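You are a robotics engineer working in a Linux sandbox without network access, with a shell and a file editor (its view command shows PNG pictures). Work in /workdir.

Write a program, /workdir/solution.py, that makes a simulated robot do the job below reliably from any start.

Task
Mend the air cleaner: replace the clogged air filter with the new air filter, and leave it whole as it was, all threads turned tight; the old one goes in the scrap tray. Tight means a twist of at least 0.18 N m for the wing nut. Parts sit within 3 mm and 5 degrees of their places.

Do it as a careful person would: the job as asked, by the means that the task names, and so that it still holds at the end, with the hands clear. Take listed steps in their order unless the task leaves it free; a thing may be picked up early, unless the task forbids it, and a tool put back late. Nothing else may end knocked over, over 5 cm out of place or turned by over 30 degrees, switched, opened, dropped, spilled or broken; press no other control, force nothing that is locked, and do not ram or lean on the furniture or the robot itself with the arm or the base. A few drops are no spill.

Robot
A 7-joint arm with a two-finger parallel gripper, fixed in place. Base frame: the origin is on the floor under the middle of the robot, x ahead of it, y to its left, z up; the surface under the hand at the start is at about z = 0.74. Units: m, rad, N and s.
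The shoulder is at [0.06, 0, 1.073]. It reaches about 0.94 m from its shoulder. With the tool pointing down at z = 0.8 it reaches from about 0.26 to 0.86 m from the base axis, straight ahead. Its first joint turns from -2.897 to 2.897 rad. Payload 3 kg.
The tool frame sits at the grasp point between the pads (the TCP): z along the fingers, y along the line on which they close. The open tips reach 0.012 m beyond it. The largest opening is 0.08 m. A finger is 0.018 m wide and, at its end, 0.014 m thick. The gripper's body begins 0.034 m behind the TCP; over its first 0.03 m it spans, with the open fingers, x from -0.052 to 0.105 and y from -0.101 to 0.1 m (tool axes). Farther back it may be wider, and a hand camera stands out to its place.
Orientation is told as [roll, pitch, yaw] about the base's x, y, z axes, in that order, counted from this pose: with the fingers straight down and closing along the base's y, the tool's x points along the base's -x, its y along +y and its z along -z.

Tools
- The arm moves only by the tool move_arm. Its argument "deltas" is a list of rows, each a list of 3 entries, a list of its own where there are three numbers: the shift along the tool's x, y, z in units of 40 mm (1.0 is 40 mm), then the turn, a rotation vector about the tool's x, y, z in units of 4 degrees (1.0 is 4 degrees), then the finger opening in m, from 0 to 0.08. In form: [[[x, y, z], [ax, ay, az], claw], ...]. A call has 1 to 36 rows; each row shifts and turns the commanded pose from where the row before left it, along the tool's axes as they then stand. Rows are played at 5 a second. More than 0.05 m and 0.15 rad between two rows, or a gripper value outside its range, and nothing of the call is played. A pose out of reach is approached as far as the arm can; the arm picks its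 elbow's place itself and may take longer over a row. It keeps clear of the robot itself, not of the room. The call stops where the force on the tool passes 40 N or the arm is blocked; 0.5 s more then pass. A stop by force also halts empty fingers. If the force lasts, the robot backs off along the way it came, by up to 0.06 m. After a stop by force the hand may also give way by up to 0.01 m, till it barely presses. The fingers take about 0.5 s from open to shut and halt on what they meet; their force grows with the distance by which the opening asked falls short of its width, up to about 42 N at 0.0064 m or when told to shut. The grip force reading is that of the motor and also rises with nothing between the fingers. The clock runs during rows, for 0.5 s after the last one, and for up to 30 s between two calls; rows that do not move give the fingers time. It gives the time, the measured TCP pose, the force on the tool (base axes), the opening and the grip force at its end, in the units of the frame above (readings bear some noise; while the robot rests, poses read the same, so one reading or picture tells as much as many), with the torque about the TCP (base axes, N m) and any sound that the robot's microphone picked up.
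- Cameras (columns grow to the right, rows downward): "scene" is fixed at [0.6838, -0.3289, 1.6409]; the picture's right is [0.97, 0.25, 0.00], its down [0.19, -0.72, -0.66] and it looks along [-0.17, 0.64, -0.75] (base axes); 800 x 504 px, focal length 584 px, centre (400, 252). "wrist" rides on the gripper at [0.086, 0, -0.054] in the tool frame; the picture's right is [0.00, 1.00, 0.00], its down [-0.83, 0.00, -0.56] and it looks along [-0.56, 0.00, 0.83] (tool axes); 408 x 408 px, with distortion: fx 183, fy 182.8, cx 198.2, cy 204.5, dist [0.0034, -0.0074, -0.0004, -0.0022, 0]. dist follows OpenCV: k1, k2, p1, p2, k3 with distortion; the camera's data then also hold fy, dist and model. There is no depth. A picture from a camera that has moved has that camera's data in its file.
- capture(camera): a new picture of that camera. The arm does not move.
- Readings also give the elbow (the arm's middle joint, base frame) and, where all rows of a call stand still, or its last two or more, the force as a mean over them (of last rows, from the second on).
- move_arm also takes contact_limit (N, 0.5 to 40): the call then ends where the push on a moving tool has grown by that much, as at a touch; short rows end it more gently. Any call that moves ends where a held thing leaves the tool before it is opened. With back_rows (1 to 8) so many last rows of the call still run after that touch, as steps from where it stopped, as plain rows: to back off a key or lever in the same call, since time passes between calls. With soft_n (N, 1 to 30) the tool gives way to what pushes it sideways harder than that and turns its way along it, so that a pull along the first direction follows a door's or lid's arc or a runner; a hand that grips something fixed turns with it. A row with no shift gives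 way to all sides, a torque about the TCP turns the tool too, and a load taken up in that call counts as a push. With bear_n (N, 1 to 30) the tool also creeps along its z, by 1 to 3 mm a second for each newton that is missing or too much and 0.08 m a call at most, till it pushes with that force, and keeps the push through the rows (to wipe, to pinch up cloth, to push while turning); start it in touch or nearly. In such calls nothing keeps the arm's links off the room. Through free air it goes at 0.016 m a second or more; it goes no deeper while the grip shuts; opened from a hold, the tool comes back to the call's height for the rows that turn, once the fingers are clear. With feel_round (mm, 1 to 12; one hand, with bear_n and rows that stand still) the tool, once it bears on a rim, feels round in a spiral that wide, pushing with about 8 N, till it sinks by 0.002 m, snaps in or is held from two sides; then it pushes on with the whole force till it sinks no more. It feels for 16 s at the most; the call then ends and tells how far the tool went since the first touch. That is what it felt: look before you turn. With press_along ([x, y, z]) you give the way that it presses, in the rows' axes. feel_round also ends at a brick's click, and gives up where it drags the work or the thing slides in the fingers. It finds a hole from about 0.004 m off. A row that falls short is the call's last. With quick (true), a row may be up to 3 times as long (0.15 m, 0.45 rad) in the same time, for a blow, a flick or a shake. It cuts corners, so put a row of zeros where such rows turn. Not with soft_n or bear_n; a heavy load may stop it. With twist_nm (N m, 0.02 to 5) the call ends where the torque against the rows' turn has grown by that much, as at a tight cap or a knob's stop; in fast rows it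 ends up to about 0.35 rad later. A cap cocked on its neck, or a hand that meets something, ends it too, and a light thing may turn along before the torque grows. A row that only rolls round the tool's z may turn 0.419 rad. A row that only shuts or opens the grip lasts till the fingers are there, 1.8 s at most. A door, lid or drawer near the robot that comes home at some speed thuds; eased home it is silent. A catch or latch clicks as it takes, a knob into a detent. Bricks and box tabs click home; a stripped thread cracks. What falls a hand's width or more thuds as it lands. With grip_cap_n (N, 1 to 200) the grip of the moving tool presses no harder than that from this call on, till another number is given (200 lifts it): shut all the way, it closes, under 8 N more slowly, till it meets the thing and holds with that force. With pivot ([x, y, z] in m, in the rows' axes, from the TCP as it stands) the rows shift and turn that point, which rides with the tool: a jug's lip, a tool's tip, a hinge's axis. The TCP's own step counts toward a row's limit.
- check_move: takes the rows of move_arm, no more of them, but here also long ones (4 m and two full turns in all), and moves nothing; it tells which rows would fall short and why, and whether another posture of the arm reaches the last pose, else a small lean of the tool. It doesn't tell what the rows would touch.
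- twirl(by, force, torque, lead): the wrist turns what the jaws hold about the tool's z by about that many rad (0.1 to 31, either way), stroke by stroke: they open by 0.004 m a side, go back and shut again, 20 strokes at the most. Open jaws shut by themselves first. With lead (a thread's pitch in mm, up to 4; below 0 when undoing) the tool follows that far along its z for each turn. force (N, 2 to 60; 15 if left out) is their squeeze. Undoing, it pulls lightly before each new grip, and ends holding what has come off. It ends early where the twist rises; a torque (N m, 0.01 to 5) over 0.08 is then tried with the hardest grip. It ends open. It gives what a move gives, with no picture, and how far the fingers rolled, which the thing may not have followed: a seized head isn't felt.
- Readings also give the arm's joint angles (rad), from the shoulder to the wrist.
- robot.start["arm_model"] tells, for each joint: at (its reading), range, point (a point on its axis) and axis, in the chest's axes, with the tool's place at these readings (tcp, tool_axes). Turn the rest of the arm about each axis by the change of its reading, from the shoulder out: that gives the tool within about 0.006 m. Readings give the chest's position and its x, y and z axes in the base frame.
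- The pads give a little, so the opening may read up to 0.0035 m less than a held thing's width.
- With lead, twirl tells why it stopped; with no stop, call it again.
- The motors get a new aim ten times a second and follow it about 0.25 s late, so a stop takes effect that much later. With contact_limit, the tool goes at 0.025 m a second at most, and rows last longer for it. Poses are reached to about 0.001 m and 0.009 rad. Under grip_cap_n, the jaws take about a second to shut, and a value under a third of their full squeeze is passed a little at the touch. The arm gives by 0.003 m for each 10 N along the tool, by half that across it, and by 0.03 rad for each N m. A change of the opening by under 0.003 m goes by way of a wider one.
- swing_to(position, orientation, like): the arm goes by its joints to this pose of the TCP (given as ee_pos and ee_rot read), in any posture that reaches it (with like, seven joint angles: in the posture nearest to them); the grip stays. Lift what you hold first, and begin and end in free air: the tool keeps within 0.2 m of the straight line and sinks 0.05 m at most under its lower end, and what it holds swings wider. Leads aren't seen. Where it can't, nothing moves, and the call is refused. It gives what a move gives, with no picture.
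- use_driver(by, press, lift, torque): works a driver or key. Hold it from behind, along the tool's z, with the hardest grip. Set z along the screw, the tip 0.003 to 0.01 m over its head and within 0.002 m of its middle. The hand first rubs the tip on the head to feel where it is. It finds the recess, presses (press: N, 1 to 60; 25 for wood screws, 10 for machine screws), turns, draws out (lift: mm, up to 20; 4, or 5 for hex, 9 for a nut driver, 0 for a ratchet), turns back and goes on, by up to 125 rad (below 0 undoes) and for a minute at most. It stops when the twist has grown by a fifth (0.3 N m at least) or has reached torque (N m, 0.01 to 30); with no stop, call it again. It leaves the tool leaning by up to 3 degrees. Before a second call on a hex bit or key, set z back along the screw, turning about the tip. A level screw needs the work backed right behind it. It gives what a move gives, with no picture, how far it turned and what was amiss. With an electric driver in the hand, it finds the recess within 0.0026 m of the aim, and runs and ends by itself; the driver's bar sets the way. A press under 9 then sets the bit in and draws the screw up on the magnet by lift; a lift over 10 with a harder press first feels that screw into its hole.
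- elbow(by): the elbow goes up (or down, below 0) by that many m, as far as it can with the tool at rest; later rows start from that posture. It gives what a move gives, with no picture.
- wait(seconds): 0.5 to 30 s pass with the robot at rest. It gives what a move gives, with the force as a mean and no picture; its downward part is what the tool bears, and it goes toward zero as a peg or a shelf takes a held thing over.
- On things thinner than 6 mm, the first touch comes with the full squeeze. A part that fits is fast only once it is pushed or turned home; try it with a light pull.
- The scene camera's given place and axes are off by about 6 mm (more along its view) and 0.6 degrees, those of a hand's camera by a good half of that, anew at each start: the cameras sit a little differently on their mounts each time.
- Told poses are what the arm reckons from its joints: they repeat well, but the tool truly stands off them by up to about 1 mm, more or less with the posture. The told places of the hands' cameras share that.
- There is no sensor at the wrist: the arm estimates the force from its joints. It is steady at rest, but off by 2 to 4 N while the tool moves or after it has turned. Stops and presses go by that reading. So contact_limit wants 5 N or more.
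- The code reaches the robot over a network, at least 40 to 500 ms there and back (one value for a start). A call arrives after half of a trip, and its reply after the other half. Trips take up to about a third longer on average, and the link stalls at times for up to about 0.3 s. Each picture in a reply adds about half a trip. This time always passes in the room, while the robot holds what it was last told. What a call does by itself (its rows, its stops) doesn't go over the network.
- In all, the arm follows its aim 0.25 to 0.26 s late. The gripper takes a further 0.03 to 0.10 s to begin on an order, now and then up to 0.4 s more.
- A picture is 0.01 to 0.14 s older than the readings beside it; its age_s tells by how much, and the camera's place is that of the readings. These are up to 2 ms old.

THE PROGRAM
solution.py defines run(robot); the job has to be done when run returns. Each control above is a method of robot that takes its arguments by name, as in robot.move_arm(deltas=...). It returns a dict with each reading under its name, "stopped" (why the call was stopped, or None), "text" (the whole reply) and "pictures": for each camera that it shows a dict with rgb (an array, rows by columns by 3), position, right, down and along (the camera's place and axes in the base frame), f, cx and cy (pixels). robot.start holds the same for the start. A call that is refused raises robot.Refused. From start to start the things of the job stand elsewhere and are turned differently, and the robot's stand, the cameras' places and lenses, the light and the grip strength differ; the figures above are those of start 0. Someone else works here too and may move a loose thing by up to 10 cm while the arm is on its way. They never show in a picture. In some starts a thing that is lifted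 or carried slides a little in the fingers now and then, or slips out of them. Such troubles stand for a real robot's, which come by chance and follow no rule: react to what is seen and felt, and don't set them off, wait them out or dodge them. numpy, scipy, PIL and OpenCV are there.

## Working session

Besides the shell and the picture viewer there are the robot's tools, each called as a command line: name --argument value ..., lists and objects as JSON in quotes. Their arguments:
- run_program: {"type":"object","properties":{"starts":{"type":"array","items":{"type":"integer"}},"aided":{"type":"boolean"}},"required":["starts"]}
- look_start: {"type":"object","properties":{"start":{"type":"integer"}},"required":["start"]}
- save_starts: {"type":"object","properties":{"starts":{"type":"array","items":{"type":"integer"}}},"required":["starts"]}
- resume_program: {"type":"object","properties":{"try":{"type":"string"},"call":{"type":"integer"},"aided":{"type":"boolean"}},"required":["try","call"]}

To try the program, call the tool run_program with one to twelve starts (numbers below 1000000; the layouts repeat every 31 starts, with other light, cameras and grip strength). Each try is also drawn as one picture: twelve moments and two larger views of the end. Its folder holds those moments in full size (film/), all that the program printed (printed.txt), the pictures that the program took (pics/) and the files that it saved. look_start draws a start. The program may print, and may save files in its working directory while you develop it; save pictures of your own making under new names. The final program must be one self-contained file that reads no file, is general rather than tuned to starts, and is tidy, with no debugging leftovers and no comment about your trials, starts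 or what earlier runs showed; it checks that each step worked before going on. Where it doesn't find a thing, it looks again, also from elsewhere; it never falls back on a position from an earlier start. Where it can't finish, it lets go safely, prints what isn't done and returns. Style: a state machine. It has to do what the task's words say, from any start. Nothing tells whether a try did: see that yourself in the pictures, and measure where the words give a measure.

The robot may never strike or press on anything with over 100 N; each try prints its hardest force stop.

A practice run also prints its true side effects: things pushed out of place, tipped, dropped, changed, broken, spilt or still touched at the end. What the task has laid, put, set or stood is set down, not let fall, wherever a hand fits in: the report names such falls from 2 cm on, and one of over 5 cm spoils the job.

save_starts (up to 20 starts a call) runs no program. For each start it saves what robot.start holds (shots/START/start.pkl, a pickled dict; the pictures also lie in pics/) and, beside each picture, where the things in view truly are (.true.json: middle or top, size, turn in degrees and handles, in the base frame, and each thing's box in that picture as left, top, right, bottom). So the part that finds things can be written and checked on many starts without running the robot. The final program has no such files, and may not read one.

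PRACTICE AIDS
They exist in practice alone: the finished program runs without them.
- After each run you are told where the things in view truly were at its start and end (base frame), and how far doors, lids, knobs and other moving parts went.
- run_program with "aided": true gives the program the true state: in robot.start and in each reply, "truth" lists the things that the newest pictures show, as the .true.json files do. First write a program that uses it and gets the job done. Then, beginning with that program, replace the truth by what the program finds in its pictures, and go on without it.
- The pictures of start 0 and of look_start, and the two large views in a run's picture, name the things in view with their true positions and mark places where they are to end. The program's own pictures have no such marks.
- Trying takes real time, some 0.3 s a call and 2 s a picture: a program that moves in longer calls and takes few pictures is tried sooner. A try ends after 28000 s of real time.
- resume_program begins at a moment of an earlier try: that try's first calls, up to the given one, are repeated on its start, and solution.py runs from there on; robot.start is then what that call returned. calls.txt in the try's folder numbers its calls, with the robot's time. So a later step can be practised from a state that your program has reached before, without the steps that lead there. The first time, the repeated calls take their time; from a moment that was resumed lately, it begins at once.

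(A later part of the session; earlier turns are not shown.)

```bash
cd /workdir && cat src/p4.py
```

```text
# ---------------------------------------------------------------------------------------------------- handling

OVERVIEW = BENCH + 0.36
OVERVIEW_STANDS = ((0, -0.07), (-0.22, -0.05), (0.2, -0.07), (-0.1, 0.12), (0.1, 0.1))   # in the engine's frame
AMPLE_GAP, LEAST_GAP = 0.012, 0.002
SLIPPED = 0.0105   # the fingers close by more than this when a part has left them


class Hand:
    """Looks for parts, takes them, carries them and sets them down."""

    def __init__(self, robot):
        self.robot = robot
        self.arm = Arm(robot)
        self.room = Room()
        self.mount = np.eye(4)      # correction of the hand camera's told pose
        self.facing = 0.0           # the tool's yaw at which the camera looks towards the engine
        self.chart = None           # the newest overview
        self.held = None
        self.grip = None
        self.hold = None            # the held part's pose in the tool frame

    # Looking

    def look(self):
        picture = self.robot.capture(camera="wrist")["pictures"]["wrist"]
        return View(picture, self.mount, self.arm.tool, self.arm.width)

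    def look_at_scene(self):
        return View(self.robot.capture(camera="scene")["pictures"]["scene"])

    def look_down_on(self, point, height, beyond=0.06, aside=0.0):
        """Takes a picture with the TCP at least so high above a point and so far beyond it, seen from the camera."""
        yaw = self.facing + aside
        goal = hand_pose(point + heading(yaw) * beyond + (0, 0, height), yaw)
        while self.gap([within_reach(goal)]) < 0.02 and goal[2, 3] < OVERVIEW:
            goal = moved(goal, z=0.02)
        self.travel(within_reach(goal))
        held = [apply(self.arm.tool @ self.hold, piece) for piece in self.held.pieces] if self.held else []
        return self.look().without(held, margin=14)

    def overviews(self):
        """Pictures of the bench from one place after another."""
        for x, y in OVERVIEW_STANDS:
            yield self.look_down_on(apply(self.room.engine, (x, y, 0)), OVERVIEW - BENCH, beyond=0)
        yield self.look_at_scene()

    def survey(self):
        """Brings the places of the tray and the loose parts up to date."""
        self.chart = next(self.overviews())
        for part in (NEW_FILTER, COVER):
            if part not in self.room.parts or not self.room.on_stud(self.room.parts[part]):
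                T = self.room.find_resting(part, self.chart, 0.5)
                if T is not None:
                    self.room.parts[part] = T
        self.room.find_tray(self.chart)

    def hints(self, part):
        """Points where a part may be: where it was last seen, where an overview seems to show it, on the stud."""
        if part in self.room.parts:
            yield part.middle(self.room.parts[part])
        for count, view in enumerate(self.overviews()):
            sightings = self.room.sightings(part, view)[:2]
            yield from (part.middle(T) for T, support in sightings if support > 0.5)
            if count == 0:
                yield self.room.stud(part.seat + part.height / 2)
            yield from (part.middle(T) for T, support in sightings if support <= 0.5)

    def examine(self, part, point):
        """A part's pose, or None, from a close look at a point, and from two more if it leaves doubt."""
        height = 0.05 if part is NUT else 0.13
        view = self.look_down_on(point, height)
        T = self.room.find_fitted(part, view) if apart(pose(point), self.room.engine) < 0.06 else None
        if T is None:
            T = self.room.find_resting(part, view, 0.88)
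        if T is None:
            views = [view] + [self.look_down_on(point, height, 0, aside) for aside in (-1, 1)]
            T = self.room.find_tumbled(part, views, point)
        return T

    def locate(self, part):
        for point in self.hints(part):
            T = self.examine(part, point)
            if T is not None and norm(part.middle(T) - point) > 0.04:
                T = self.examine(part, part.middle(T))
            if T is not None:
                self.room.parts[part] = T
                return T
        raise Trouble(f"the {part.name} can't be found")

    # Moving

    def gap(self, poses, opening=None, without=()):
        """The least distance to other things of the hand, and of what it holds, at these tool poses."""
        points = hand_points(max(self.arm.width, self.arm.opening) if opening is None else opening)
        if min(apply(T, points)[:, 2].min() for T in poses) < BENCH + 0.0005:
            return -1.0
        if self.held:
            points = np.vstack([points, apply(self.hold, self.held.corners)])
        return self.room.distance(np.vstack([apply(T, points) for T in poses]), without).min()

    def choose(self, options, part):
        """Of (cost, tool pose, grip) options, the cheapest that the open hand can be lowered to with room to spare."""
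        best, least = None, np.inf
        for cost, T, grip in sorted(options, key=lambda option: option[0]):
            if cost > least:
                break
            if self.gap([T], grip.opening, [part]) > LEAST_GAP:
                gap = self.gap([moved(T, z=z) for z in (0, 0.015, 0.03, 0.06)], grip.opening, [part])
                cost += 400 * max(AMPLE_GAP - gap, 0)
                if gap > LEAST_GAP and cost < least and self.arm.can_reach(T):
                    best, least = (T, grip), cost
        if best is None:
            raise Trouble(f"there is no room for the hand at the {part.name}")
        return best

    def awkwardness(self, T):
        yaw, pitch, roll = hand_angles(T)
        return 0.4 * abs(yaw - self.facing) + 3 * abs(pitch) + 8 * abs(roll)

    def travel(self, goal):
        """Goes to a pose: up, across at the lowest height that is clear, and down."""
        start = self.arm.aim
        for z in span(min(max(start[2, 3], goal[2, 3]), OVERVIEW), OVERVIEW, 0.02):
            leg = [T if T[2, 3] >= z else within_reach(moved(T, z=z - T[2, 3])) for T in (start, goal)]
            if self.gap(route(leg, 0.02)) > AMPLE_GAP:
                break
        self.arm.go(*leg, goal)
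        self.check_grip()

    def reach(self, goal):
        """Goes the last bit to a pose, ready to stop at a touch."""
        if self.arm.touch(goal) and self.arm.touch(goal) and norm((self.arm.tool - goal)[:3, 3]) > 0.002:
            raise Trouble("the hand has met something")
        self.arm.settle(goal, 0.001)

    # Taking

    def check_grip(self):
        if self.held and self.arm.width < self.grip.width - SLIPPED:
            part, self.held = self.held, None
            raise Trouble(f"the {part.name} has slipped out")

    def check_hold(self):
        """Finds out how the held part sits now, as it may have slid between the pads. Returns whether it sits well."""
        if self.held is NUT:
            return self.arm.width > self.grip.width - 0.003
        view, tool = self.look(), self.arm.tool
        T = fit([view], self.held, lambda x: tool @ pose((x[0], 0, x[1]), turn(y=x[2])) @ self.hold,
                (0.002, 0.002, 0.02), (16, 8, 4, 2))
        if view.support(self.held, T) < 0.4:
            return False
        self.hold = inv(tool) @ T
        return True

    def close_on(self, part, grip):
        """Grips a part and notes how it sits in the hand: the pads centre it between them."""
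        self.arm.grip(0.0, grip_cap_n=grip.squeeze)
        if abs(self.arm.width - grip.width) > 0.006:
            raise Trouble(f"the fingers have not closed on the {part.name}")
        hold = inv(self.arm.tool) @ self.room.parts[part]
        middle, bore = part.middle(hold) * (1, 0, 1), hold[:3, 2]
        if grip.endwise:
            rotation = turn(y=np.pi / 2) @ turn(x=np.pi / 2)
        else:
            rotation = turn(y=np.arctan2(bore[0], bore[2]) + np.pi * (part.reversible and bore @ middle > 0))
        self.grip, self.hold = grip, part.about(middle, rotation)

    def lift(self, part, height):
        self.held = part
        del self.room.parts[part]
        self.arm.go(moved(self.arm.aim, z=height), stride=0.015)
        self.check_grip()

    def grasps(self, part):
        """Options to grip a loose part. The less the hand is aslant to the bore, the easier the part is to stand up."""
        T = self.room.parts[part]
        middle = part.middle(T)
        if part is not NUT:
            T = part.about(middle, turn(z=bearing(T[:3, 2]) if tilt(T) > 0.01 else self.facing) @ turn(y=tilt(T)))
        if tilt(T) < 0.5:
            frames, grips, slants = [T], [part.grip], span(-0.5, 0.5, 0.25)
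        else:
            frames = [T, part.about(middle, T[:3, :3] @ turn(y=np.pi))][:1 + part.reversible]
            grips, slants = part.grips, span(-np.pi, np.pi, 0.1)
        for frame, grip in product(frames, grips):
            pads = frame @ pose((0, 0, grip.height), turn(x=np.pi / 2 * grip.endwise))
            for angles in product(grip.spins, slants, (0, -0.12, 0.12)):
                grasp = pads @ hand_pose((0, 0, 0), *angles)
                hold = inv(grasp) @ frame
                into_palm = max(-0.031 - apply(hold, part.corners)[:, 2].min(), 0)
                if grasp[2, 2] < -0.55 and into_palm < 0.008:
                    grasp = off_floor(grasp @ pose((0, 0, -into_palm)), self.room.floor(middle))
                    aslant = (np.pi - tilt(hold)) * tilt(T)
                    yield self.awkwardness(grasp) + 2.5 * aslant + 2 * grips.index(grip), grasp, grip

    def take(self, part):
        """Picks a part up from where it was just seen."""
        T = self.room.parts[part]
        if self.room.on_stud(T):
            grasp, grip = hand_pose(apply(T, (0, 0, part.grip.height)), self.facing), part.grip
        else:
            grasp, grip = self.choose(self.grasps(part), part)
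        self.arm.opening = grip.opening
        above = 0.03 + part.radius * np.sin(tilt(T))
        self.travel(moved(grasp, z=above))
        loose = part.middle(T)[2] < SEAT
        if loose:
            now, support = refine([self.look()], part, T, RESTING)
            if support < 0.35 or norm(part.middle(now) - part.middle(T)) > 0.005:
                raise Trouble(f"the {part.name} is no longer where it was")
        self.arm.settle(moved(grasp, z=above), 0.001)
        self.reach(grasp)
        self.close_on(part, grip)
        outward = (part.middle(T) - self.room.stud(BENCH)) * (1, 1, 0)
        overhang = 0.052 + part.radius - norm(outward)
        if loose and overhang > 0:
            self.reach(moved(grasp, *outward / norm(outward) * overhang + (0, 0, 0.004)))
        self.lift(part, 0.02 if loose else max(STUD_TIP - apply(T, part.corners)[:, 2].min(), 0) + 0.015)

    # Setting down

    def placing(self, spot, yaw, lean=0.0):
        """The tool pose at about this yaw that has the held part standing on a spot."""
        return self.held.resting(spot, turn(z=yaw) @ turn(y=lean)) @ inv(self.hold)

    def placings(self, spots, costs):
        """Options to stand the held part on one of the spots, or nearly, or else to lay it there."""
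        for (spot, cost), k, lean in product(zip(spots, costs), range(16), (0, -0.3, 0.3, -np.pi / 2, np.pi / 2)):
            T = off_floor(self.placing(spot, self.facing + k * np.pi / 8, lean), spot[2])
            yield cost + 4 * abs(lean) + self.awkwardness(T), T, self.grip

    def lower(self, goal):
        """Lowers the held part till it bears. Returns how far above the goal that was."""
        for _ in range(2):
            self.arm.touch(moved(goal, z=-0.006), stride=0.003)
            if self.arm.tool[2, 3] - goal[2, 3] < 0.0015:
                break
        return self.arm.tool[2, 3] - goal[2, 3]

    def release(self):
        """Opens the fingers round a part that has been set down, and draws them off it."""
        part, self.held = self.held, None
        self.room.parts[part] = self.arm.tool @ self.hold
        self.arm.grip(self.grip.opening)
        self.arm.go(moved(self.arm.aim, z=0.04), stride=0.015)

    def set_down(self, goal, clear):
        """Sets the held part down at a tool pose, feeling its way from a clear height above it."""
        self.travel(moved(goal, z=clear))
        if self.lower(goal) > 0.015:
            raise Trouble(f"the {self.held.name} has met something on its way down")
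        self.release()

    def park(self):
        """Stands the held part on a bare place of the bench."""
        for _ in range(5):
            goal, _ = self.choose(self.placings(self.room.free_spots(self.chart), 0.1 * np.arange(12)), self.held)
            place = goal @ self.hold
            spot = np.append(self.held.middle(place)[:2], BENCH)
            view = self.look_down_on(spot, self.held.height + 0.11, 0.03)
            patch = spot + lathe((0.015, 0), (0.03, 0), (0.045, 0))
            if (view.shows("blue", patch) < -0.5).mean() < 0.03:
                self.check_hold()
                return self.set_down(place @ inv(self.hold), 0.025)
            self.chart = self.chart.without([patch])
        raise Trouble("there is no bare place on the bench")

    def put_in_tray(self):
        """Sets the held part down in the tray, looking for the tray once more on the way."""
        for _ in range(3):
            before = self.room.tray
            if not self.room.find_tray(self.look_down_on(before[:3, 3], 0.24, 0.08), before):
                raise Trouble("the tray is no longer where it was")
            if apart(before, self.room.tray) < 0.01:
                break
        inside = grid(span(-0.036, 0.036, 0.018), span(-0.026, 0.026, 0.013), [TRAY_FLOOR])
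        options = self.placings(apply(self.room.tray, inside), 20 * norm(inside[:, :2], axis=1))
        self.set_down(self.choose(options, self.held)[0], 0.045)

    def put_on_stud(self, foot_height, yaw, slack=0.003):
        """Lowers the held part over the stud till its foot is at that height; the hand may end higher by the slack."""
        part, foot = self.held, self.room.stud(foot_height)
        rise = STUD_TIP - foot_height
        self.travel(moved(self.placing(foot, yaw), z=rise + 0.02))
        if not self.check_hold():
            raise Trouble(f"the {part.name} sits badly in the hand")
        goal = self.placing(foot, yaw)
        self.arm.settle(moved(goal, z=rise + 0.012))
        if self.lower(goal) > 0.002:
            self.check_grip()
            self.arm.play([self.arm.aim] * 2, bear_n=6, feel_round=4)
            goal = moved(self.arm.tool, z=goal[2, 3] - self.arm.tool[2, 3])
            if self.lower(goal) > slack:
                raise Trouble(f"the {part.name} doesn't go down the stud")
        self.check_grip()
```

```bash
cd /workdir && cat src/p5.py; cat dev/build.sh; cat dev/debug.py; cat dev/mk.py dev/b_drop.py dev/b_run.py dev/cover_test.py dev/cov.sh
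```

```text
# ----------------------------------------------------------------------------------------------- state machine

NUT_OPENING = 0.05
NUT_SLIDE = 0.009                   # how far the nut can slide down the pads, unseen, and still be held by its hub
TWIST_UNDO, TWIST_STOP = 0.8, 0.4   # N m at which a stroke ends
TWIST_WRENCH = 0.5                  # N m put on the seated nut
TWIST_TIGHT = 0.3                   # the 0.18 N m asked for, and a margin for the reading's noise
MOST_STROKES = 24
MOST_VISITS = 10


class State(Enum):
    FIND_CLEANER = "find the air cleaner"
    FIND_THE_REST = "find the new filter and the scrap tray"
    REMOVE_NUT = "take off the wing nut"
    REMOVE_COVER = "take off the cover"
    SCRAP_OLD_FILTER = "put the clogged filter in the scrap tray"
    FIT_NEW_FILTER = "fit the new filter"
    FIT_COVER = "fit the cover"
    START_NUT = "start the wing nut on its thread"
    TIGHTEN_NUT = "tighten the wing nut"
    INSPECT = "check the finished work"
    DONE = "done"


class Job(Hand):
    """The states. Each is a method named after it that returns the next state or raises Trouble."""

    def find_cleaner(self):
        self.arm.go(moved(self.arm.aim, z=max(OVERVIEW - self.arm.tool[2, 3], 0)))
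        for view in self.first_looks():
            cover, support = find_closed_cleaner(view)
            if support > 0.2 and self.measure_cleaner(cover):
                return State.FIND_THE_REST
        raise Trouble("the air cleaner can't be found")

    def first_looks(self):
        """Pictures of both cameras, from where the arm stands and then from either side."""
        ahead = bearing(self.arm.tool[:3, 3])
        for aside in (0, 0.5, -0.5, 1, -1):
            if aside:
                self.arm.go(hand_pose(heading(ahead + aside) * 0.48 + (0, 0, OVERVIEW + 0.05), ahead + aside))
            yield self.look_at_scene()
            yield self.look()

    def measure_cleaner(self, guess):
        """Looks at the closed cleaner from several sides, which gives the stud's place and the camera's mounting."""
        self.facing = bearing(guess[:3, 3] - SHOULDER)
        views = [self.look_down_on(guess[:3, 3], OVERVIEW - SEAT, beyond=0)]
        cover, support = find_closed_cleaner(views[0])
        if support < 0.25:
            return False
        yaws = span(-np.pi, np.pi, 0.05)
        engine, score = search(views, ENGINE_PATTERN, (*cover[:2, 3], BENCH), 0, yaws)
        if score < 0.2:
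            return False
        self.facing += np.clip(wrap(bearing(engine[:3, 1]) - self.facing), 0, 1)
        for aside, beyond in ((0, 0.06), (-1.4, 0), (-1.4, 0.06), (1.4, 0.06), (1.4, 0)):
            views.append(self.look_down_on(cover[:3, 3], 0.135, beyond, aside))
        mount, cover = calibrate(views, cover)
        if np.mean([view.support(COVER, cover) for view in views]) < 0.6:
            return False
        self.mount = mount
        self.room.engine, _ = search(views[:2], ENGINE_PATTERN, (*cover[:2, 3], BENCH), 0, yaws)
        self.room.parts = {part: pose(self.room.stud(part.seat)) for part in (NUT, COVER, OLD_FILTER)}
        return True

    def find_the_rest(self):
        room = self.room
        views = [view.without(room.pieces()) for view in (next(self.overviews()), self.look_at_scene())]
        yaws = bearing(room.engine[:3, 0]) + span(-1.2, 1.2, 0.1)
        leaflet, score = search(views, LEAFLET_PATTERN, room.stud(BENCH), 0.6, yaws, 0.03)
        if score > 0.35:
            room.leaflet = leaflet
        self.survey()
        if NEW_FILTER not in room.parts:
            self.locate(NEW_FILTER)
        self.need_tray()
        return State.REMOVE_NUT

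    def need_tray(self):
        if not self.room.find_tray(self.chart) and not any(self.room.find_tray(view) for view in self.overviews()):
            raise Trouble("the scrap tray can't be found")

    def remove_nut(self):
        if NUT.middle(self.locate(NUT))[2] < SEAT:
            return State.REMOVE_COVER
        if self.room.on_stud(self.room.parts[NUT]):
            self.unscrew_nut()
        else:
            self.take(NUT)
        self.park()
        return State.REMOVE_NUT

    def remove_cover(self):
        self.survey()
        if COVER.middle(self.locate(COVER))[2] < SEAT:
            return State.SCRAP_OLD_FILTER
        self.take(COVER)
        self.park()
        return State.REMOVE_COVER

    def scrap_old_filter(self):
        return State.FIT_NEW_FILTER if self.see_to_old_filter() else State.SCRAP_OLD_FILTER

    def see_to_old_filter(self):
        """Takes one step towards having the clogged filter in the tray. Returns whether it is seen to be there."""
        self.survey()
        self.need_tray()
        middle = OLD_FILTER.middle(self.locate(OLD_FILTER))
        if middle[2] < BENCH + 0.04 and self.room.in_tray(middle, 0.02):
            return True
        self.take(OLD_FILTER)
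        self.put_in_tray()
        return False

    def fit_new_filter(self):
        return State.FIT_COVER if self.see_to_seating(NEW_FILTER) else State.FIT_NEW_FILTER

    def fit_cover(self):
        return State.START_NUT if self.see_to_seating(COVER) else State.FIT_COVER

    def see_to_seating(self, part):
        """Takes one step towards having a part seated on the stud. Returns whether it is seen to be there."""
        if self.room.seated(self.locate(part)):
            return True
        if self.take_squarely(part):
            self.put_on_stud(SEAT, self.facing)
            self.release()
        return False

    def take_squarely(self, part):
        """Picks a part up. One that could only be gripped aslant is stood on the bench instead: then False."""
        self.take(part)
        if tilt(self.hold) < np.pi - 0.2:
            self.park()
        return self.held is part

    def start_nut(self):
        if self.room.on_stud(self.locate(NUT)):
            self.straddle_nut(-1)
        elif self.take_squarely(NUT):
            self.put_on_stud(THREAD_START, self.facing + np.pi / 2, NUT_SLIDE)
            self.held = None
            self.room.parts[NUT] = pose(self.room.stud(THREAD_START), turn(z=self.arm.yaw))
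        else:
            return State.START_NUT
        self.run_nut_on()
        self.leave_nut()
        return State.TIGHTEN_NUT

    def tighten_nut(self):
        if not self.room.on_stud(self.locate(NUT)):
            return State.START_NUT
        self.straddle_nut(-1)
        for _ in range(MOST_STROKES):
            if not self.turn_nut(self.facing - np.pi / 2, twist_nm=TWIST_STOP):
                break
            self.regrip_nut(self.facing + np.pi / 2)
        if self.room.parts[NUT][2, 3] > NUT.seat + 0.0025:
            self.leave_nut()
            self.locate(NUT)
            self.unscrew_nut()
            raise Trouble("the wing nut has jammed short of its seat")
        twist = self.wrench_nut()
        self.leave_nut()
        if twist < TWIST_TIGHT:
            raise Trouble(f"the wing nut has only taken {twist:.2f} N m")
        print(f"The wing nut holds a twist of {twist:.2f} N m.")
        return State.INSPECT

    def inspect(self):
        if not self.room.on_stud(self.locate(NUT)):
            return State.START_NUT
        if not self.see_to_old_filter():
            return State.INSPECT
        self.survey()
        return State.DONE

    # Work on the nut

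    def nut_grasp(self, yaw):
        return hand_pose(self.room.stud(self.room.parts[NUT][2, 3] + NUT.grip.height), yaw)

    def straddle_nut(self, way):
        """Grips the nut on the stud, with the wings between the fingers and play to turn that way (1 undoes)."""
        middle = self.facing - 0.3 * way
        grasp = self.nut_grasp(middle + wrap(bearing(self.room.parts[NUT][:3, 0]) - middle, np.pi))
        self.arm.opening = NUT_OPENING
        self.travel(moved(grasp, z=0.03))
        self.reach(grasp)
        self.close_on(NUT, NUT.grip)

    def regrip_nut(self, yaw):
        self.arm.grip(NUT_OPENING)
        self.arm.go(self.nut_grasp(yaw), swing=SPIN)
        self.arm.settle(self.nut_grasp(yaw), 0.0012)
        self.close_on(NUT, NUT.grip)

    def leave_nut(self):
        self.arm.grip(NUT_OPENING)
        self.arm.go(moved(self.arm.aim, z=0.04))

    def turn_nut(self, end, swing=SPIN, **options):
        """Turns the gripped nut to a yaw, along its thread. False if it sticks: its wings then prise the pads apart."""
        def height(yaw):
            return np.clip(start_height + THREAD_PITCH * (yaw - start) / (2 * np.pi), NUT.seat, THREAD_START)

        start, start_height, width = self.arm.yaw, self.room.parts[NUT][2, 3], self.arm.width
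        goal = hand_pose(self.room.stud(self.arm.aim[2, 3] + height(end) - start_height), end)
        for _ in range(5):
            stopped = self.arm.play(route([self.arm.aim, goal], swing=swing), **options)
            self.room.parts[NUT] = pose(self.room.stud(height(self.arm.yaw)), turn(z=self.arm.yaw))
            if not stopped or abs(self.arm.width - width) > 0.0005:
                break
        return not stopped

    def run_nut_on(self):
        """Turns the nut into the start of its thread, slowly and under a light push, and tries it with a pull."""
        for _ in range(2):
            self.turn_nut(self.facing - np.pi / 2, swing=0.2, bear_n=4, twist_nm=TWIST_STOP)
            if self.nut_comes_off():
                raise Trouble("the thread has not caught")
            self.regrip_nut(self.facing + np.pi / 2)

    def nut_comes_off(self):
        """Pulls lightly on the gripped nut, and lifts it off if it is free."""
        start = self.arm.tool
        self.arm.go(moved(start, z=0.003))
        if self.arm.tool[2, 3] - start[2, 3] > 0.0015 and not self.arm.touch(moved(start, z=0.012), 0.003, force=8):
            self.lift(NUT, 0.01)
            return True
        if self.arm.width < NUT.grip.width - SLIPPED:
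            raise Trouble("the wing nut has slipped out")
        self.arm.touch(start, 0.003, force=15)
        return False

    def unscrew_nut(self):
        """Takes the nut off the stud. One that only lies on its thread binds there till it has been turned in."""
        self.straddle_nut(1)
        if self.room.parts[NUT][2, 3] > THREAD_START - THREAD_PITCH:
            self.run_nut_on()
        for _ in range(MOST_STROKES):
            if not self.turn_nut(self.facing + np.pi / 2, twist_nm=TWIST_UNDO):
                raise Trouble("the wing nut binds")
            if self.room.parts[NUT][2, 3] > NUT.seat + 0.003 and self.nut_comes_off():
                return
            self.regrip_nut(self.facing - np.pi / 2)
        raise Trouble("the wing nut doesn't come off")

    def wrench_nut(self):
        """Turns the seated nut on in small steps. Returns the twist that it took: the reading's drop on letting go."""
        slack = self.arm.twist
        for _ in range(10):
            self.turn_nut(self.arm.yaw - 0.035)
            if self.arm.twist - slack > TWIST_WRENCH:
                break
        self.arm.rest()
        loaded = self.arm.twist
        self.arm.grip(NUT_OPENING)
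        self.arm.rest()
        return loaded - self.arm.twist

    # The machine

    def ease_off(self):
        """Lifts the held part gently, and lets go of it if it is caught."""
        if self.arm.touch(moved(self.arm.aim, z=0.015), force=12):
            self.check_grip()
            self.release()

    def put_down_here(self):
        self.arm.touch(moved(self.arm.aim, z=BENCH - self.arm.aim[2, 3]))
        self.release()

    def recover(self):
        """Leaves the hand empty and clear: a part that is still held is set down first."""
        failures = suppress(Trouble, self.robot.Refused)
        for attempt in (self.ease_off, self.park, self.survey, self.park, self.put_down_here):
            with failures:
                if self.held:
                    self.arm.rest()
                    self.check_grip()
                    attempt()
        self.held = None
        with failures:
            self.arm.grip(np.clip(self.arm.width + FINGER_PLAY, self.arm.opening, WIDE_OPEN))
            self.arm.go(within_reach(moved(self.arm.aim, z=max(STUD_TIP + 0.08 - self.arm.aim[2, 3], 0))), stride=0.02)

    def run(self, state):
        visits = dict.fromkeys(State, 0)
        while state is not State.DONE and visits[state] < MOST_VISITS:
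            visits[state] += 1
            try:
                state = getattr(self, state.name.lower())()
            except (Trouble, self.robot.Refused) as trouble:
                print(f"While trying to {state.value}: {trouble}.")
                self.recover()
        steps = list(State)
        left = [step.value for step in steps[steps.index(state):-1]]
        print("Not done: " + "; ".join(left) + "." if left else "The air cleaner is mended.")


def run(robot):
    Job(robot).run(State.FIND_CLEANER)
#!/bin/sh
cd /workdir
if [ "$1" = final ]; then cat src/p*.py > solution.py; else cat src/p*.py dev/debug.py $2 > solution.py; fi
python -c "import solution" && wc -l solution.py; rm -rf __pycache__


# ---- dev appendix
import pickle as _pk, traceback as _tb, time as _time, functools as _ft
np.set_printoptions(precision=4, suppress=True, linewidth=220)
_STD=('t','ee_pos','ee_rot','ft_force','moment','gripper_width','grip_force','joint angles','elbow','chest position','chest axes',"joints allow a turn about the tool's z of",'mean force')
import builtins as _b, io as _io
_out=_io.StringIO()
def _pr(*a): _b.print(*a,file=_out)
def print(*a): _b.print(*a); _pr(*a)
def _f(x):
    if isinstance(x,np.ndarray) and x.shape==(4,4): return f"<{x[:3,3]} yaw {np.degrees(bearing(x[:3,0])):.1f} tilt {np.degrees(tilt(x)):.1f}>"
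    if isinstance(x,Part): return x.name
    if isinstance(x,View): return 'view'
    if isinstance(x,(float,np.floating)): return f'{x:.4f}'
    if isinstance(x,(tuple,list)): return '('+', '.join(map(_f,x))+')' if len(x)<4 else f'[{len(x)}]'
    return str(x)[:70].replace('\n',' ')
class _Spy:
    def __init__(s,r): s.r=r; s.start=r.start; s.Refused=r.Refused; s.log=[('start',{},r.start)]
    def __getattr__(s,name):
        def call(**kw):
            try: o=getattr(s.r,name)(**kw)
            except s.Refused as e:
                s.log.append((name,kw,{'refused':str(e)})); _pr('   REFUSED',name,e); raise
            s.log.append((name,kw,o)); n=len(s.log)-1
            if name=='capture':
                _pr(f'   #{n} pic {kw["camera"]}',' '.join(f"{t['name'].split()[0]}:{t['centre']}y{t['yaw']}t{t['tilt']}" for t in o.get('truth',[]) if t['name'] not in('scrap','air cleaner leaflet')))
            elif 'ee_pos' in o:
                extra=[l[:200] for l in o['text'].split('\n') if l.split(':')[0] not in _STD]
                _pr(f'   #{n} t{o["t"]:.0f} r{len(kw.get("deltas",[]))}',{k:v for k,v in kw.items() if k!='deltas'} or '',o['ee_pos'],o['ee_rot'],'F',o['ft_force'],'Mz',o['moment'][2],'w',o['gripper_width'],'q7',o['joint angles'][6],*extra)
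            else: _pr(f'   #{n}',name,o['text'][:400])
            return {k:v for k,v in o.items() if k!='truth'}
        return call
def _trace(owner,name,post=None):
    fn=owner[name] if isinstance(owner,dict) else getattr(owner,name)
    @_ft.wraps(fn)
    def w(*a,**k):
        t=_time.process_time(); r=fn(*a,**k)
        if name=='search': a=[n for n,v in globals().items() if v is a[1]]
        _pr(f' {name}({", ".join(_f(x) for x in a if not isinstance(x,(Hand,Room,View)))}) -> {_f(r)} {post(*a) if post else ""} [{_time.process_time()-t:.1f}s]')
        return r
    if isinstance(owner,dict): owner[name]=w
    else: setattr(owner,name,w)
for _n in ('search','calibrate','find_closed_cleaner'): _trace(globals(),_n)
for _n in ('find_fitted','sightings','find_tumbled'): _trace(Room,_n)
for _n in ('choose','lower','examine'): _trace(Hand,_n)
for _n in ('check_hold',): _trace(Hand,_n,lambda s,*a:_f(s.hold))
for _n in ('lift',): _trace(Hand,_n,lambda s,*a:_f(s.hold))
for _s in list(State)[:-1]: _trace(Job,_s.name.lower(),lambda *a:'=========')
_refine=refine
def refine(views,part,guess,freedom):
    r=_refine(views,part,guess,freedom)
    if _tb.extract_stack(limit=2)[0].name=='take': _pr(' follow',_f(guess),_f(r))
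    return r
_recognise=recognise
def recognise(views,part,guesses,freedom,tries):
    r=_recognise(views,part,guesses,freedom,tries)
    if freedom is not RESTING: _pr(' recognise',_f(r))
    return r
_run=run
def run(robot):
    spy=_Spy(robot)
    try: _run(spy)
    except Exception: _pr(_tb.format_exc()); print('CRASH',_tb.format_exc()[-300:])
    open('trace.txt','w').write(_out.getvalue())
    if 'replay' in type(robot).__dict__: return
    for _,_,o in spy.log:
        if 'pictures' in o: o['pictures']={c:{k:v for k,v in p.items() if k!='rgb'} for c,p in o['pictures'].items()}
    _pk.dump(spy.log,open('log.pkl','wb'))
"""mk.py TRY body.py : builds a dev solution that restores the job's knowledge from a logged try and runs body(job)."""
from load import *
import os
L=Log(sys.argv[1])
facing=[L.reading(i)['ee_rot'][2] for i in L.wrist if abs(L.reading(i)['ee_pos'][2]-.95)<.005][0]
open('/workdir/dev/x_cur.py','w').write(f'''
def _run(robot):
    j=Job(robot); j.mount=np.array({L.mount.tolist()}); j.room.engine=np.array({L.engine.tolist()}); j.facing={facing}
    j.arm.opening=0 if robot.start['grip_force']>5 else j.arm.width
    body(j)
def setup(j,fitted):
    j.room.parts={{p:pose(j.room.stud(p.seat)) for p in fitted}}
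    j.find_the_rest()
def true(j,name):
    for n,k,o in j.robot.log[::-1]:
        if n=='capture': return [t for t in o['truth'] if t['name'].startswith(name)]
def drop(j,T,turned=0):
    j.travel(T); j.held=None; j.arm.grip(min(j.arm.width+.02,.08)); j.arm.rest(); j.recover()
ARGS={sys.argv[3:]}
'''+open(sys.argv[2]).read())
os.system('/workdir/dev/build.sh dev dev/x_cur.py')
def body(j):
    """args: fitted, part, state, end, list of (x,y,z,yaw,lean) drops in the engine frame"""
    fitted,part=eval(ARGS[0]),eval(ARGS[1])
    setup(j,fitted)
    if NUT not in fitted: j.locate(NUT)
    setattr(j,ARGS[3],lambda:State.DONE)
    for x,y,z,yaw,lean in eval(ARGS[4]):
        T=j.locate(part)
        j.unscrew_nut() if part is NUT and j.room.on_stud(T) else j.take(part)
        j.travel(j.placing(apply(j.room.engine,(x,y,z)),j.facing+yaw,lean)); j.arm.grip(min(j.arm.width+.02,.08)); j.arm.rest()
        j.held=None; j.recover()
        print('DROPPED',(x,y,z,yaw,lean),'at call',len(j.robot.log)); j.run(State[ARGS[2]])
        print('at call',len(j.robot.log))
def body(j):
    setup(j,eval(ARGS[0]))
    if len(ARGS)>2: setattr(j,ARGS[2],lambda:State.DONE)
    j.run(State[ARGS[1]])
"""Share of random resting poses for which a grasp is found."""
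from load import *
import re,os
if not os.path.exists('rooms.pkl'):
    D=pickle.load(open('views.pkl','rb')); rooms=[]
    for r,d in D.items():
        if r[:3]=='010': continue
        tx=open(f'../runs/{r}/trace.txt').read(); m=re.search(r'LEAFLET_PATTERN\) -> \(<\[(.*?)\] yaw (\S+)',tx)
        leaf=pose([float(x) for x in m[1].split()],turn(z=np.radians(float(m[2]))))
        P={}
        for i,p,tl,w,gf,tr in d['pics']:
            for t in tr:
                if 'centre' in t and t['centre'][2]<.78: P.setdefault(t['name'],pose((*t['centre'][:2],BENCH)))
        f=[hand_angles(p[2])[0] for p in d['pics'] if abs(p[2][2,3]-.95)<.005][0]
        rooms.append((r,d['engine'],d['tray'],leaf,P,f))
    pickle.dump(rooms,open('rooms.pkl','wb'))
rooms=pickle.load(open('rooms.pkl','rb'))
class Rb:
    start=dict(ee_pos=[.5,0,1.1],ee_rot=[0,0,0],gripper_width=.08)
    def check_move(s,**k): return dict(text='')
part=eval(sys.argv[1]); lean=float(sys.argv[2]); rng=np.random.default_rng(0); res=[]; t0=time.time()
while len(res)<int(sys.argv[3]):
    r,E,tray,leaf,P,f=rooms[rng.integers(len(rooms))]
    h=Hand(Rb()); h.facing=f; R=h.room; R.engine,R.tray,R.leaflet=E,tray,leaf
    N={NUT:'wing nut',COVER:'air cleaner cover',NEW_FILTER:'new air filter'}
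    R.parts={NUT:{COVER:pose(R.stud(SEAT))},COVER:{NEW_FILTER:pose(R.stud(SEAT)),NUT:P['wing nut']},NEW_FILTER:{p:P[N[p]] for p in(NUT,COVER)}}[part]
    a=rng.random(); c=P[N[part]][:3,3]*a+R.stud(BENCH)*(1-a)+[*rng.normal(0,.035,2),0]; c[2]=R.floor(c)
    T=part.resting(c,turn(z=rng.random()*6.3)@turn(x=lean))
    pts=apply(T,part.corners); pts=np.vstack([pts,(pts+pts[rng.permutation(len(pts))])/2])
    if R.distance(pts).min()<0: continue
    R.parts[part]=T
    try: G,g=h.choose(h.grasps(part),part); k=part.grips.index(g)
    except Trouble: k=-1; print(r,apply(inv(E),c)[:2].round(3),int(np.degrees(bearing((inv(E)@T)[:3,2]))),'tray' if R.in_tray(c) else '',round(R.distance(pts).min(),3),end=' | ')
    res.append(k)
print('\n',sys.argv[1:],np.unique(res,return_counts=True),(time.time()-t0)/len(res))
(python cover_test.py NEW_FILTER 1.5708 60; python cover_test.py NEW_FILTER 0 100;  python cover_test.py NUT 0 100) > o1.txt 2>&1 & (python cover_test.py COVER 1.5708 40;  python cover_test.py COVER 0 100; python cover_test.py NUT 1.5708 100) > o2.txt 2>&1; wait; cat o1.txt o2.txt | sed 's/0.._start//g' | cut -c1-700
```

```bash
cd /workdir && cp -r src src_v2 && dev/build.sh dev && cat dev/ev.py dev/tr.sh && ls runs | tail -3
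```

```text
1398 solution.py
import pickle,sys,numpy as np
from scipy.spatial.transform import Rotation
np.set_printoptions(precision=3,suppress=True)
N={'new air filter':'new','air cleaner cover':'cover','wing nut':'nut','clogged air filter':'old','scrap tray':'tray'}
for name in sys.argv[1:]:
    L=pickle.load(open(f'/workdir/runs/{name}/log.pkl','rb')); last={}; print('==',name); out=[]
    for i,(n,k,o) in enumerate(L):
        if 'ee_pos' in o:
            r=o
            h=[l for l in o.get('text','').split('\n') if l.startswith('heard') or 'left the tool' in l or 'out of reach' in l or 'blocked' in l or 'passed' in l]
            if h: out.append(f"\n  #{i} !! {o['ee_pos']} w{o['gripper_width']} {' '.join(x[:45] for x in h)}\n  ")
        for t in o.get('truth',[]) if n in('capture','start') else []:
            if t['name'] not in N: continue
            c=np.array(t['centre']); nm=N[t['name']]
            R=Rotation.from_euler('xyz',r['ee_rot']).as_matrix()@np.diag([-1,1,-1]); q=R.T@(c-r['ee_pos'])
            held=np.linalg.norm(q)<0.06 and r['grip_force']>5
            key=(held,q if held else c,t['tilt'])
            if nm not in last or last[nm][0]!=held or np.linalg.norm(last[nm][1]-key[1])>(0.0017 if held else 0.003) or abs(last[nm][2]-key[2])>1:
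                if nm in last or held: out.append(f"#{i} {nm} {'HELD '+str((q*1000).round()) if held else c} t{t['tilt']};")
                last[nm]=key
    print('  ',*out)
#!/bin/sh
# tr.sh RUN from to [name]: compact trace
awk -v a=$2 -v b=$3 '/^   #/{n=substr($1,2)+0} n>=a&&n<=b' /workdir/runs/$1/trace.txt | python3 -c "
import sys,re
for l in sys.stdin:
    l=l.rstrip()
    if ' pic ' in l: l=l.split(' pic ')[0]+' pic '+' '.join(re.findall(r'(?:${4:-wing}):\[.*?\]\S*',l))
    l=re.sub(r' q7 \S+| \[\d+\.\ds\]|; the commanded.*| t\d+','',l).replace('the force on the tool changed by as much as was asked','touch').replace('contact_limit','cl').replace(', ',' ')
    print(re.sub(' +',' ',l)[:150])"
024_start22
024_start24
024_start25
```

run_program --starts '[26,27,28,29,30,17,19]' --aided true

```text
start 26: the program ran to its end; ended at 409 s after 274 calls; force stops 0; side effects: none; picture: runs/025_start26/film.png
truly, at the start (base frame, m): new air filter middle [0.398, 0.442, 0.766], turned 27.0 degrees; air cleaner cover middle [0.506, 0.312, 0.853], turned -45.0 degrees; wing nut middle [0.506, 0.312, 0.902], turned -45.0 degrees; scrap top [0.707, 0.146, 0.744], turned -45.0 degrees
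truly, at the end (base frame, m): air cleaner cover middle [0.505, 0.312, 0.853], turned -49.0 degrees; wing nut middle [0.506, 0.312, 0.902], turned 81.0 degrees; clogged air filter middle [0.708, 0.147, 0.77], turned -45.0 degrees; scrap top [0.707, 0.146, 0.744], turned -45.0 degrees; scrap tray middle [0.707, 0.146, 0.756], turned -45.0 degrees
The wing nut holds a twist of 0.56 N m.
The air cleaner is mended.

start 27: the program ran to its end; ended at 539 s after 278 calls; force stops 0; side effects: none; picture: runs/025_start27/film.png
truly, at the start (base frame, m): new air filter middle [-0.011, 0.559, 0.766], turned -42.0 degrees; air cleaner cover middle [0.237, 0.578, 0.853], turned 0.0 degrees; wing nut middle [0.237, 0.578, 0.902], turned 0.0 degrees; scrap top [0.497, 0.603, 0.744], turned 0.0 degrees
truly, at the end (base frame, m): air cleaner cover middle [0.237, 0.578, 0.853], turned 0.0 degrees; wing nut middle [0.237, 0.578, 0.902], turned 139.0 degrees; clogged air filter middle [0.496, 0.607, 0.77], turned 0.0 degrees; scrap top [0.497, 0.603, 0.744], turned 0.0 degrees; scrap tray middle [0.497, 0.603, 0.756], turned 0.0 degrees
The wing nut holds a twist of 0.46 N m.
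The air cleaner is mended.

start 28: the program ran to its end; ended at 425 s after 284 calls; force stops 0; side effects: none; picture: runs/025_start28/film.png
truly, at the start (base frame, m): new air filter middle [0.35, 0.47, 0.766], turned -150.0 degrees; air cleaner cover middle [0.541, 0.347, 0.853], turned -45.0 degrees; wing nut middle [0.541, 0.347, 0.902], turned -45.0 degrees; scrap top [0.742, 0.181, 0.744], turned -45.0 degrees
truly, at the end (base frame, m): air cleaner cover middle [0.541, 0.348, 0.853], turned -47.0 degrees; wing nut middle [0.541, 0.347, 0.902], turned 77.0 degrees; clogged air filter middle [0.743, 0.184, 0.77], turned -45.0 degrees; scrap top [0.742, 0.181, 0.744], turned -45.0 degrees; scrap tray middle [0.742, 0.181, 0.756], turned -45.0 degrees
While trying to take off the cover: the arm stopped: stopped in row 5: the held thing left the tool; the commanded pose is now the measured one.
The wing nut holds a twist of 0.37 N m.
The air cleaner is mended.

start 29: the program ran to its end; ended at 328 s after 227 calls; force stops 0; side effects: none; picture: runs/025_start29/film.png
truly, at the start (base frame, m): new air filter middle [0.48, 0.531, 0.766], turned 31.0 degrees; air cleaner cover middle [0.612, 0.347, 0.853], turned -45.0 degrees; wing nut middle [0.612, 0.347, 0.902], turned -45.0 degrees; scrap top [0.813, 0.181, 0.744], turned -45.0 degrees
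truly, at the end (base frame, m): air cleaner cover middle [0.612, 0.349, 0.854], turned -45.0 degrees; wing nut middle [0.574, 0.28, 0.75], turned 87.0 degrees; clogged air filter middle [0.816, 0.178, 0.77], turned -39.0 degrees; scrap top [0.813, 0.181, 0.744], turned -45.0 degrees; scrap tray middle [0.813, 0.181, 0.756], turned -45.0 degrees
While trying to start the wing nut on its thread: the arm stopped: stopped in row 16: the held thing left the tool; the commanded pose is now the measured one.
While trying to start the wing nut on its thread: there is no room for the hand at the wing nut.
While trying to start the wing nut on its thread: there is no room for the hand at the wing nut.
While trying to start the wing nut on its thread: there is no room for the hand at the wing nut.
While trying to start the wing nut on its thread: there is no room for the hand at the wing nut.
While trying to start the wing nut on its thread: there is no room for the hand at the wing nut.
While trying to start the wing nut on its thread: there is no room for the hand at the wing nut.
While trying to start the wing nut on its thread: there is no room for the hand at the wing nut.
While trying to start the wing nut on its thread: there is no room for the hand at the wing nut.
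While trying to start the wing nut on its thread: there is no room for the hand at the wing nut.
Not done: start the wing nut on its thread; tighten the wing nut; check the finished work.

start 30: the program ran to its end; ended at 408 s after 258 calls; force stops 1, the hardest at 40 N; side effects: none; picture: runs/025_start30/film.png
truly, at the start (base frame, m): new air filter middle [0.183, 0.497, 0.766], turned 115.0 degrees; air cleaner cover middle [0.187, 0.628, 0.853], turned 0.0 degrees; wing nut middle [0.187, 0.628, 0.902], turned 0.0 degrees; scrap top [0.447, 0.653, 0.744], turned 0.0 degrees
truly, at the end (base frame, m): air cleaner cover middle [0.188, 0.628, 0.854], turned 0.0 degrees; wing nut middle [0.117, 0.607, 0.75], turned 123.0 degrees; clogged air filter middle [0.446, 0.654, 0.77], turned -4.0 degrees; scrap top [0.447, 0.653, 0.744], turned 0.0 degrees; air cleaner leaflet middle [-0.164, 0.848, 0.873], turned 19.0 degrees; scrap tray middle [0.447, 0.653, 0.756], turned 0.0 degrees
While trying to take off the wing nut: the arm stopped: stopped in row 1: the force on the tool passed its limit at 40 N (the readings are from after the stop); the commanded pose is now the measured one.
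While trying to start the wing nut on its thread: the arm stopped: stopped in row 18: the held thing left the tool; the commanded pose is now the measured one.
While trying to start the wing nut on its thread: there is no room for the hand at the wing nut.
While trying to start the wing nut on its thread: there is no room for the hand at the wing nut.
While trying to start the wing nut on its thread: there is no room for the hand at the wing nut.
While trying to start the wing nut on its thread: there is no room for the hand at the wing nut.
While trying to start the wing nut on its thread: there is no room for the hand at the wing nut.
While trying to start the wing nut on its thread: there is no room for the hand at the wing nut.
While trying to start the wing nut on its thread: there is no room for the hand at the wing nut.
While trying to start the wing nut on its thread: there is no room for the hand at the wing nut.
While trying to start the wing nut on its thread: there is no room for the hand at the wing nut.
Not done: start the wing nut on its thread; tighten the wing nut; check the finished work.

start 17: the program ran to its end; ended at 454 s after 292 calls; force stops 0; side effects: none; picture: runs/025_start17/film.png
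truly, at the start (base frame, m): new air filter middle [0.494, 0.596, 0.766], turned -63.0 degrees; air cleaner cover middle [0.612, 0.347, 0.853], turned -45.0 degrees; wing nut middle [0.612, 0.347, 0.902], turned -45.0 degrees; scrap top [0.813, 0.181, 0.744], turned -45.0 degrees
truly, at the end (base frame, m): air cleaner cover middle [0.612, 0.348, 0.853], turned -45.0 degrees; wing nut middle [0.612, 0.347, 0.902], turned 64.0 degrees; clogged air filter middle [0.814, 0.182, 0.77], turned -45.0 degrees; scrap top [0.813, 0.181, 0.744], turned -45.0 degrees; scrap tray middle [0.813, 0.181, 0.756], turned -45.0 degrees
The wing nut holds a twist of 0.64 N m.
The air cleaner is mended.

start 19: the program ran to its end; ended at 418 s after 273 calls; force stops 1, the hardest at 40 N; side effects: none; picture: runs/025_start19/film.png
truly, at the start (base frame, m): new air filter middle [0.034, 0.534, 0.766], turned 57.0 degrees; air cleaner cover middle [0.137, 0.578, 0.853], turned 0.0 degrees; wing nut middle [0.137, 0.578, 0.902], turned 0.0 degrees; scrap top [0.397, 0.603, 0.744], turned 0.0 degrees
truly, at the end (base frame, m): air cleaner cover middle [0.137, 0.578, 0.853], turned 0.0 degrees; wing nut middle [0.137, 0.578, 0.902], turned 135.0 degrees; clogged air filter middle [0.397, 0.606, 0.77], turned 0.0 degrees; scrap top [0.397, 0.603, 0.744], turned 0.0 degrees; scrap tray middle [0.397, 0.603, 0.756], turned 0.0 degrees
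The wing nut holds a twist of 0.41 N m.
The air cleaner is mended.
```

```bash
cd /workdir && python dev/ev.py 025_start29 025_start30 025_start19 025_start28; dev/tr.sh 025_start29 170 200 | head -70
```

```text
== 025_start29
   #103 nut HELD [0. 0. 6.] t0; #110 nut [0.541 0.22  0.75 ] t0; #120 cover HELD [ 1.  0. 35.] t0; #127 cover [0.471 0.377 0.778] t0; #139 old HELD [ 0.  0. 26.] t0; #145 old [0.816 0.178 0.77 ] t0; #156 new HELD [ 0. -0. 28.] t0; #162 new [0.611 0.348 0.841] t0; #171 cover HELD [ 0.  1. 35.] t0; #178 cover [0.612 0.349 0.854] t0; 
  #186 !! [0.5975, 0.3218, 0.9364] w0.0 heard: thud stopped in row 16: the held thing left the to
   #191 nut [0.574 0.28  0.75 ] t0;
== 025_start30
   
  #100 !! [0.1864, 0.6279, 0.9162] w0.0122 stopped in row 1: the force on the tool passe
   #104 nut [0.187 0.628 0.908] t0; #134 nut HELD [ 0. -0.  5.] t1; #140 nut [0.047 0.588 0.75 ] t0; #150 cover HELD [-1.  0. 37.] t0; #157 cover [0.327 0.488 0.778] t0; #169 old HELD [-0.  1. 27.] t0; #175 old [0.446 0.654 0.77 ] t0; #187 new HELD [-1.  0. 28.] t0; #194 new [0.187 0.628 0.841] t0; #203 cover HELD [ 0.  0. 36.] t1; #209 cover [0.188 0.628 0.854] t0; 
  #217 !! [0.1542, 0.6189, 0.9364] w0.0 heard: thud stopped in row 18: the held thing left the to
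   #222 nut [0.117 0.607 0.75 ] t0;
== 025_start19
   #101 nut HELD [-1. -0.  6.] t0; #107 nut [0.178 0.437 0.75 ] t0; #117 cover HELD [-2.  0. 35.] t1; #124 cover [-0.063  0.638  0.778] t0; #136 old HELD [-1. -1. 28.] t0; #142 old [0.397 0.606 0.77 ] t0; #153 new HELD [-1.  0. 28.] t0; #161 new [0.137 0.579 0.841] t0; #170 cover HELD [ 0.  0. 36.] t0; #177 cover [0.137 0.578 0.854] t0; #207 nut [0.137 0.578 0.907] t0; 
  #237 !! [0.1366, 0.578, 0.9087] w0.0124 stopped in row 1: the force on the tool passe
   #267 nut [0.137 0.578 0.902] t0;
== 025_start28
   #104 nut HELD [-0.  0.  5.] t0; #110 nut [0.47 0.22 0.75] t0; #125 cover HELD [-1. -1. 35.] t0; 
  #127 !! [0.399, 0.3466, 0.8393] w0.0 stopped in row 5: the held thing left the too
   #132 cover [0.397 0.363 0.778] t0; #144 old HELD [-1.  0. 27.] t0; #150 old [0.743 0.184 0.77 ] t0; #161 new HELD [-1. -0. 27.] t0; #167 new [0.541 0.348 0.841] t0; #176 cover HELD [ 0. -1. 35.] t0; #183 cover [0.541 0.348 0.854] t0; #215 nut [0.541 0.347 0.907] t0; #278 nut [0.541 0.347 0.902] t0;
 #170 r11 [0.6116 0.3477 0.9954] [-0.002 0.002 0.782] F [-1.5 0.5 -1.8] Mz -0.03 w 0.0454
 #171 pic wing:[0.541 0.22 0.75]y45.0t0
 check_hold() -> True <[ 0.0008 -0. 0.0733] yaw -180.0 tilt 178.9>
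 #172 r1 [0.613 0.3495 0.9868] [0.0 0.016 0.789] F [0.8 -1.1 -0.9] Mz -0.05 w 0.0454
 #173 r1 [0.6129 0.3489 0.9865] [0.0 0.016 0.789] F [0.8 -1.0 -1.4] Mz 0.02 w 0.0454
 #174 r35 {'cl': 5.5} [0.6121 0.3486 0.889] [0.0 0.016 0.789] F [-2.4 0.2 1.3] Mz 0.06 w 0.0454 stopped in row 34: touch
 lower(<[0.6127 0.3488 0.8882] yaw -134.9 tilt 178.9>) -> 0.0008 
 #175 r1 [0.6122 0.3486 0.889] [0.0 0.016 0.789] F [-2.1 0.8 0.9] Mz 0.08 w 0.0614
 #176 r3 [0.6123 0.3491 0.9293] [0.0 0.016 0.789] F [-1.0 0.5 -0.9] Mz -0.12 w 0.0614
 fit_cover() -> State.FIT_COVER =========
 #177 r5 [0.6534 0.3897 0.9839] [0.005 0.002 0.787] F [-2.0 0.5 -0.4] Mz -0.07 w 0.0614
 #178 pic wing:[0.541 0.22 0.75]y45.0t0
 recognise (<[0.6118 0.3485 0.8152] yaw 0.0 tilt 0.0> 1.0000)
 find_fitted(cover) -> <[0.6118 0.3485 0.8152] yaw 0.0 tilt 0.0> 
 examine(cover [0.6107 0.3471 0.8543]) -> <[0.6118 0.3485 0.8152] yaw 0.0 tilt 0.0> 
 fit_cover() -> State.START_NUT =========
 #179 r9 [0.5844 0.2614 0.881] [-0.003 0.001 0.789] F [-1.3 -0.2 0.8] Mz 0.04 w 0.0614
 #180 pic wing:[0.541 0.22 0.75]y45.0t0
 sightings(wing nut) -> ((<[0.5407 0.2187 0.74 ] yaw 42.6 tilt 0.0> 0.9423)) 
 examine(wing nut [0.5411 0.2189 0.7505]) -> <[0.5407 0.2187 0.74 ] yaw 42.6 tilt 0.0> 
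 choose(<generator object Hand.grasps at 0x7f0bc3deacd0> wing nut) -> (<[0.5407 0.2187 0.755 ] yaw -137.4 tilt 180.0> Grip(width=0.0125 height=0.015 s
 #181 r6 [0.5408 0.2188 0.7846] [0.0 0.0 0.742] F [-1.8 1.2 0.6] Mz 0.15 w 0.0292
 #182 pic wing:[0.541 0.22 0.75]y45.0t0
 follow <[0.5407 0.2187 0.74 ] yaw 42.6 tilt 0.0> (<[0.5404 0.218 0.74 ] yaw 46.6 tilt 0.0> 0.9210)
 #183 r8 {'cl': 5.5} [0.5406 0.2183 0.7554] [-0.002 -0.002 0.74] F [0.3 -0.7 0.9] Mz 0.03 w 0.0292
 #184 r1 {'grip_cap_n': 200} [0.5405 0.2182 0.7553] [-0.002 -0.002 0.74] F [0.6 -0.9 0.8] Mz 0.02 w 0.0124
 #185 r2 [0.5405 0.2185 0.7753] [-0.002 -0.002 0.742] F [0.2 -0.5 -2.4] Mz -0.29 w 0.0124
 lift(wing nut 0.0200) -> None <[-0.0005 0. 0.0153] yaw 180.0 tilt 179.9>
 #186 r18 [0.5975 0.3218 0.9364] [0.012 -0.002 2.03] F [0.0 0.7 -0.7] Mz -0.08 w 0.0 heard: thud stopped in row 16: the held thing left the tool
While trying to start the wing nut on its thread: the arm stopped: stopped in row 16: the held thing left the tool
 #187 r0 {'seconds': 0.5} [0.5983 0.3213 0.9373] [0.009 0.0 2.03] F [0.1 0.4 0.1] Mz -0.07 w 0.0
 #188 r1 [0.5983 0.3214 0.9373] [0.009 0.0 2.03] F [0.3 0.2 0.0] Mz -0.09 w 0.016
 #189 r3 [0.5975 0.3217 0.9817] [0.009 0.0 2.03] F [1.9 0.7 -1.1] Mz -0.13 w 0.016
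 #190 r14 [0.5614 0.2974 1.0999] [-0.005 -0.002 0.786] F [-0.6 1.0 -0.6] Mz -0.1 w 0.016
 #191 pic wing:[0.574 0.28 0.75]y87.0t0
 sightings(wing nut) -> ((<[0.5764 0.2818 0.74 ] yaw 88.0 tilt 0.0> 0.9737) (<[0.3261 0.7333 0.7468] yaw -120.4 tilt 90.0> 0.3636)) 
 #192 r8 [0.6184 0.3248 0.9405] [0.003 -0.004 0.787] F [-0.1 -0.4 0.1] Mz -0.19 w 0.016
 #193 pic wing:[0.574 0.28 0.75]y87.0t0
 sightings(wing nut) -> ((<[0.5751 0.2821 0.74 ] yaw 89.1 tilt 0.0> 0.9778)) 
 examine(wing nut [0.5764 0.2818 0.7505]) -> <[0.5751 0.2821 0.74 ] yaw 89.1 tilt 0.0> 
While trying to start the wing nut on its thread: there is no room for the hand at the wing nut.
 #194 r1 [0.6184 0.3248 0.9406] [0.003 -0.004 0.787] F [0.2 -0.6 -0.2] Mz -0.19 w 0.032
 #195 r3 [0.6182 0.3244 0.981] [0.003 -0.005 0.787] F [0.0 -0.1 -0.1] Mz -0.3 w 0.032
 #196 r4 [0.617 0.3245 0.9414] [-0.005 0.0 0.787] F [0.1 -0.2 -0.3] Mz -0.17 w 0.032
 #197 pic wing:[0.574 0.28 0.75]y87.0t0
 sightings(wing nut) -> ((<[0.5748 0.2814 0.74 ] yaw 86.2 tilt 0.0> 1.0000)) 
 examine(wing nut [0.5751 0.2821 0.7505]) -> <[0.5748 0.2814 0.74 ] yaw 86.2 tilt 0.0> 
While trying to start the wing nut on its thread: there is no room for the hand at the wing nut.
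 #198 r1 [0.6172 0.3248 0.9408] [-0.005 0.0 0.787] F [0.2 -0.2 -0.6] Mz -0.15 w 0.048
 #199 r3 [0.6177 0.3241 0.981] [-0.003 0.0 0.787] F [0.0 -0.7 -1.1] Mz -0.13 w 0.048
 #200 r4 [0.6169 0.3238 0.9405] [0.003 0.0 0.787] F [0.0 -0.2 0.5] Mz -0.07 w 0.048
```

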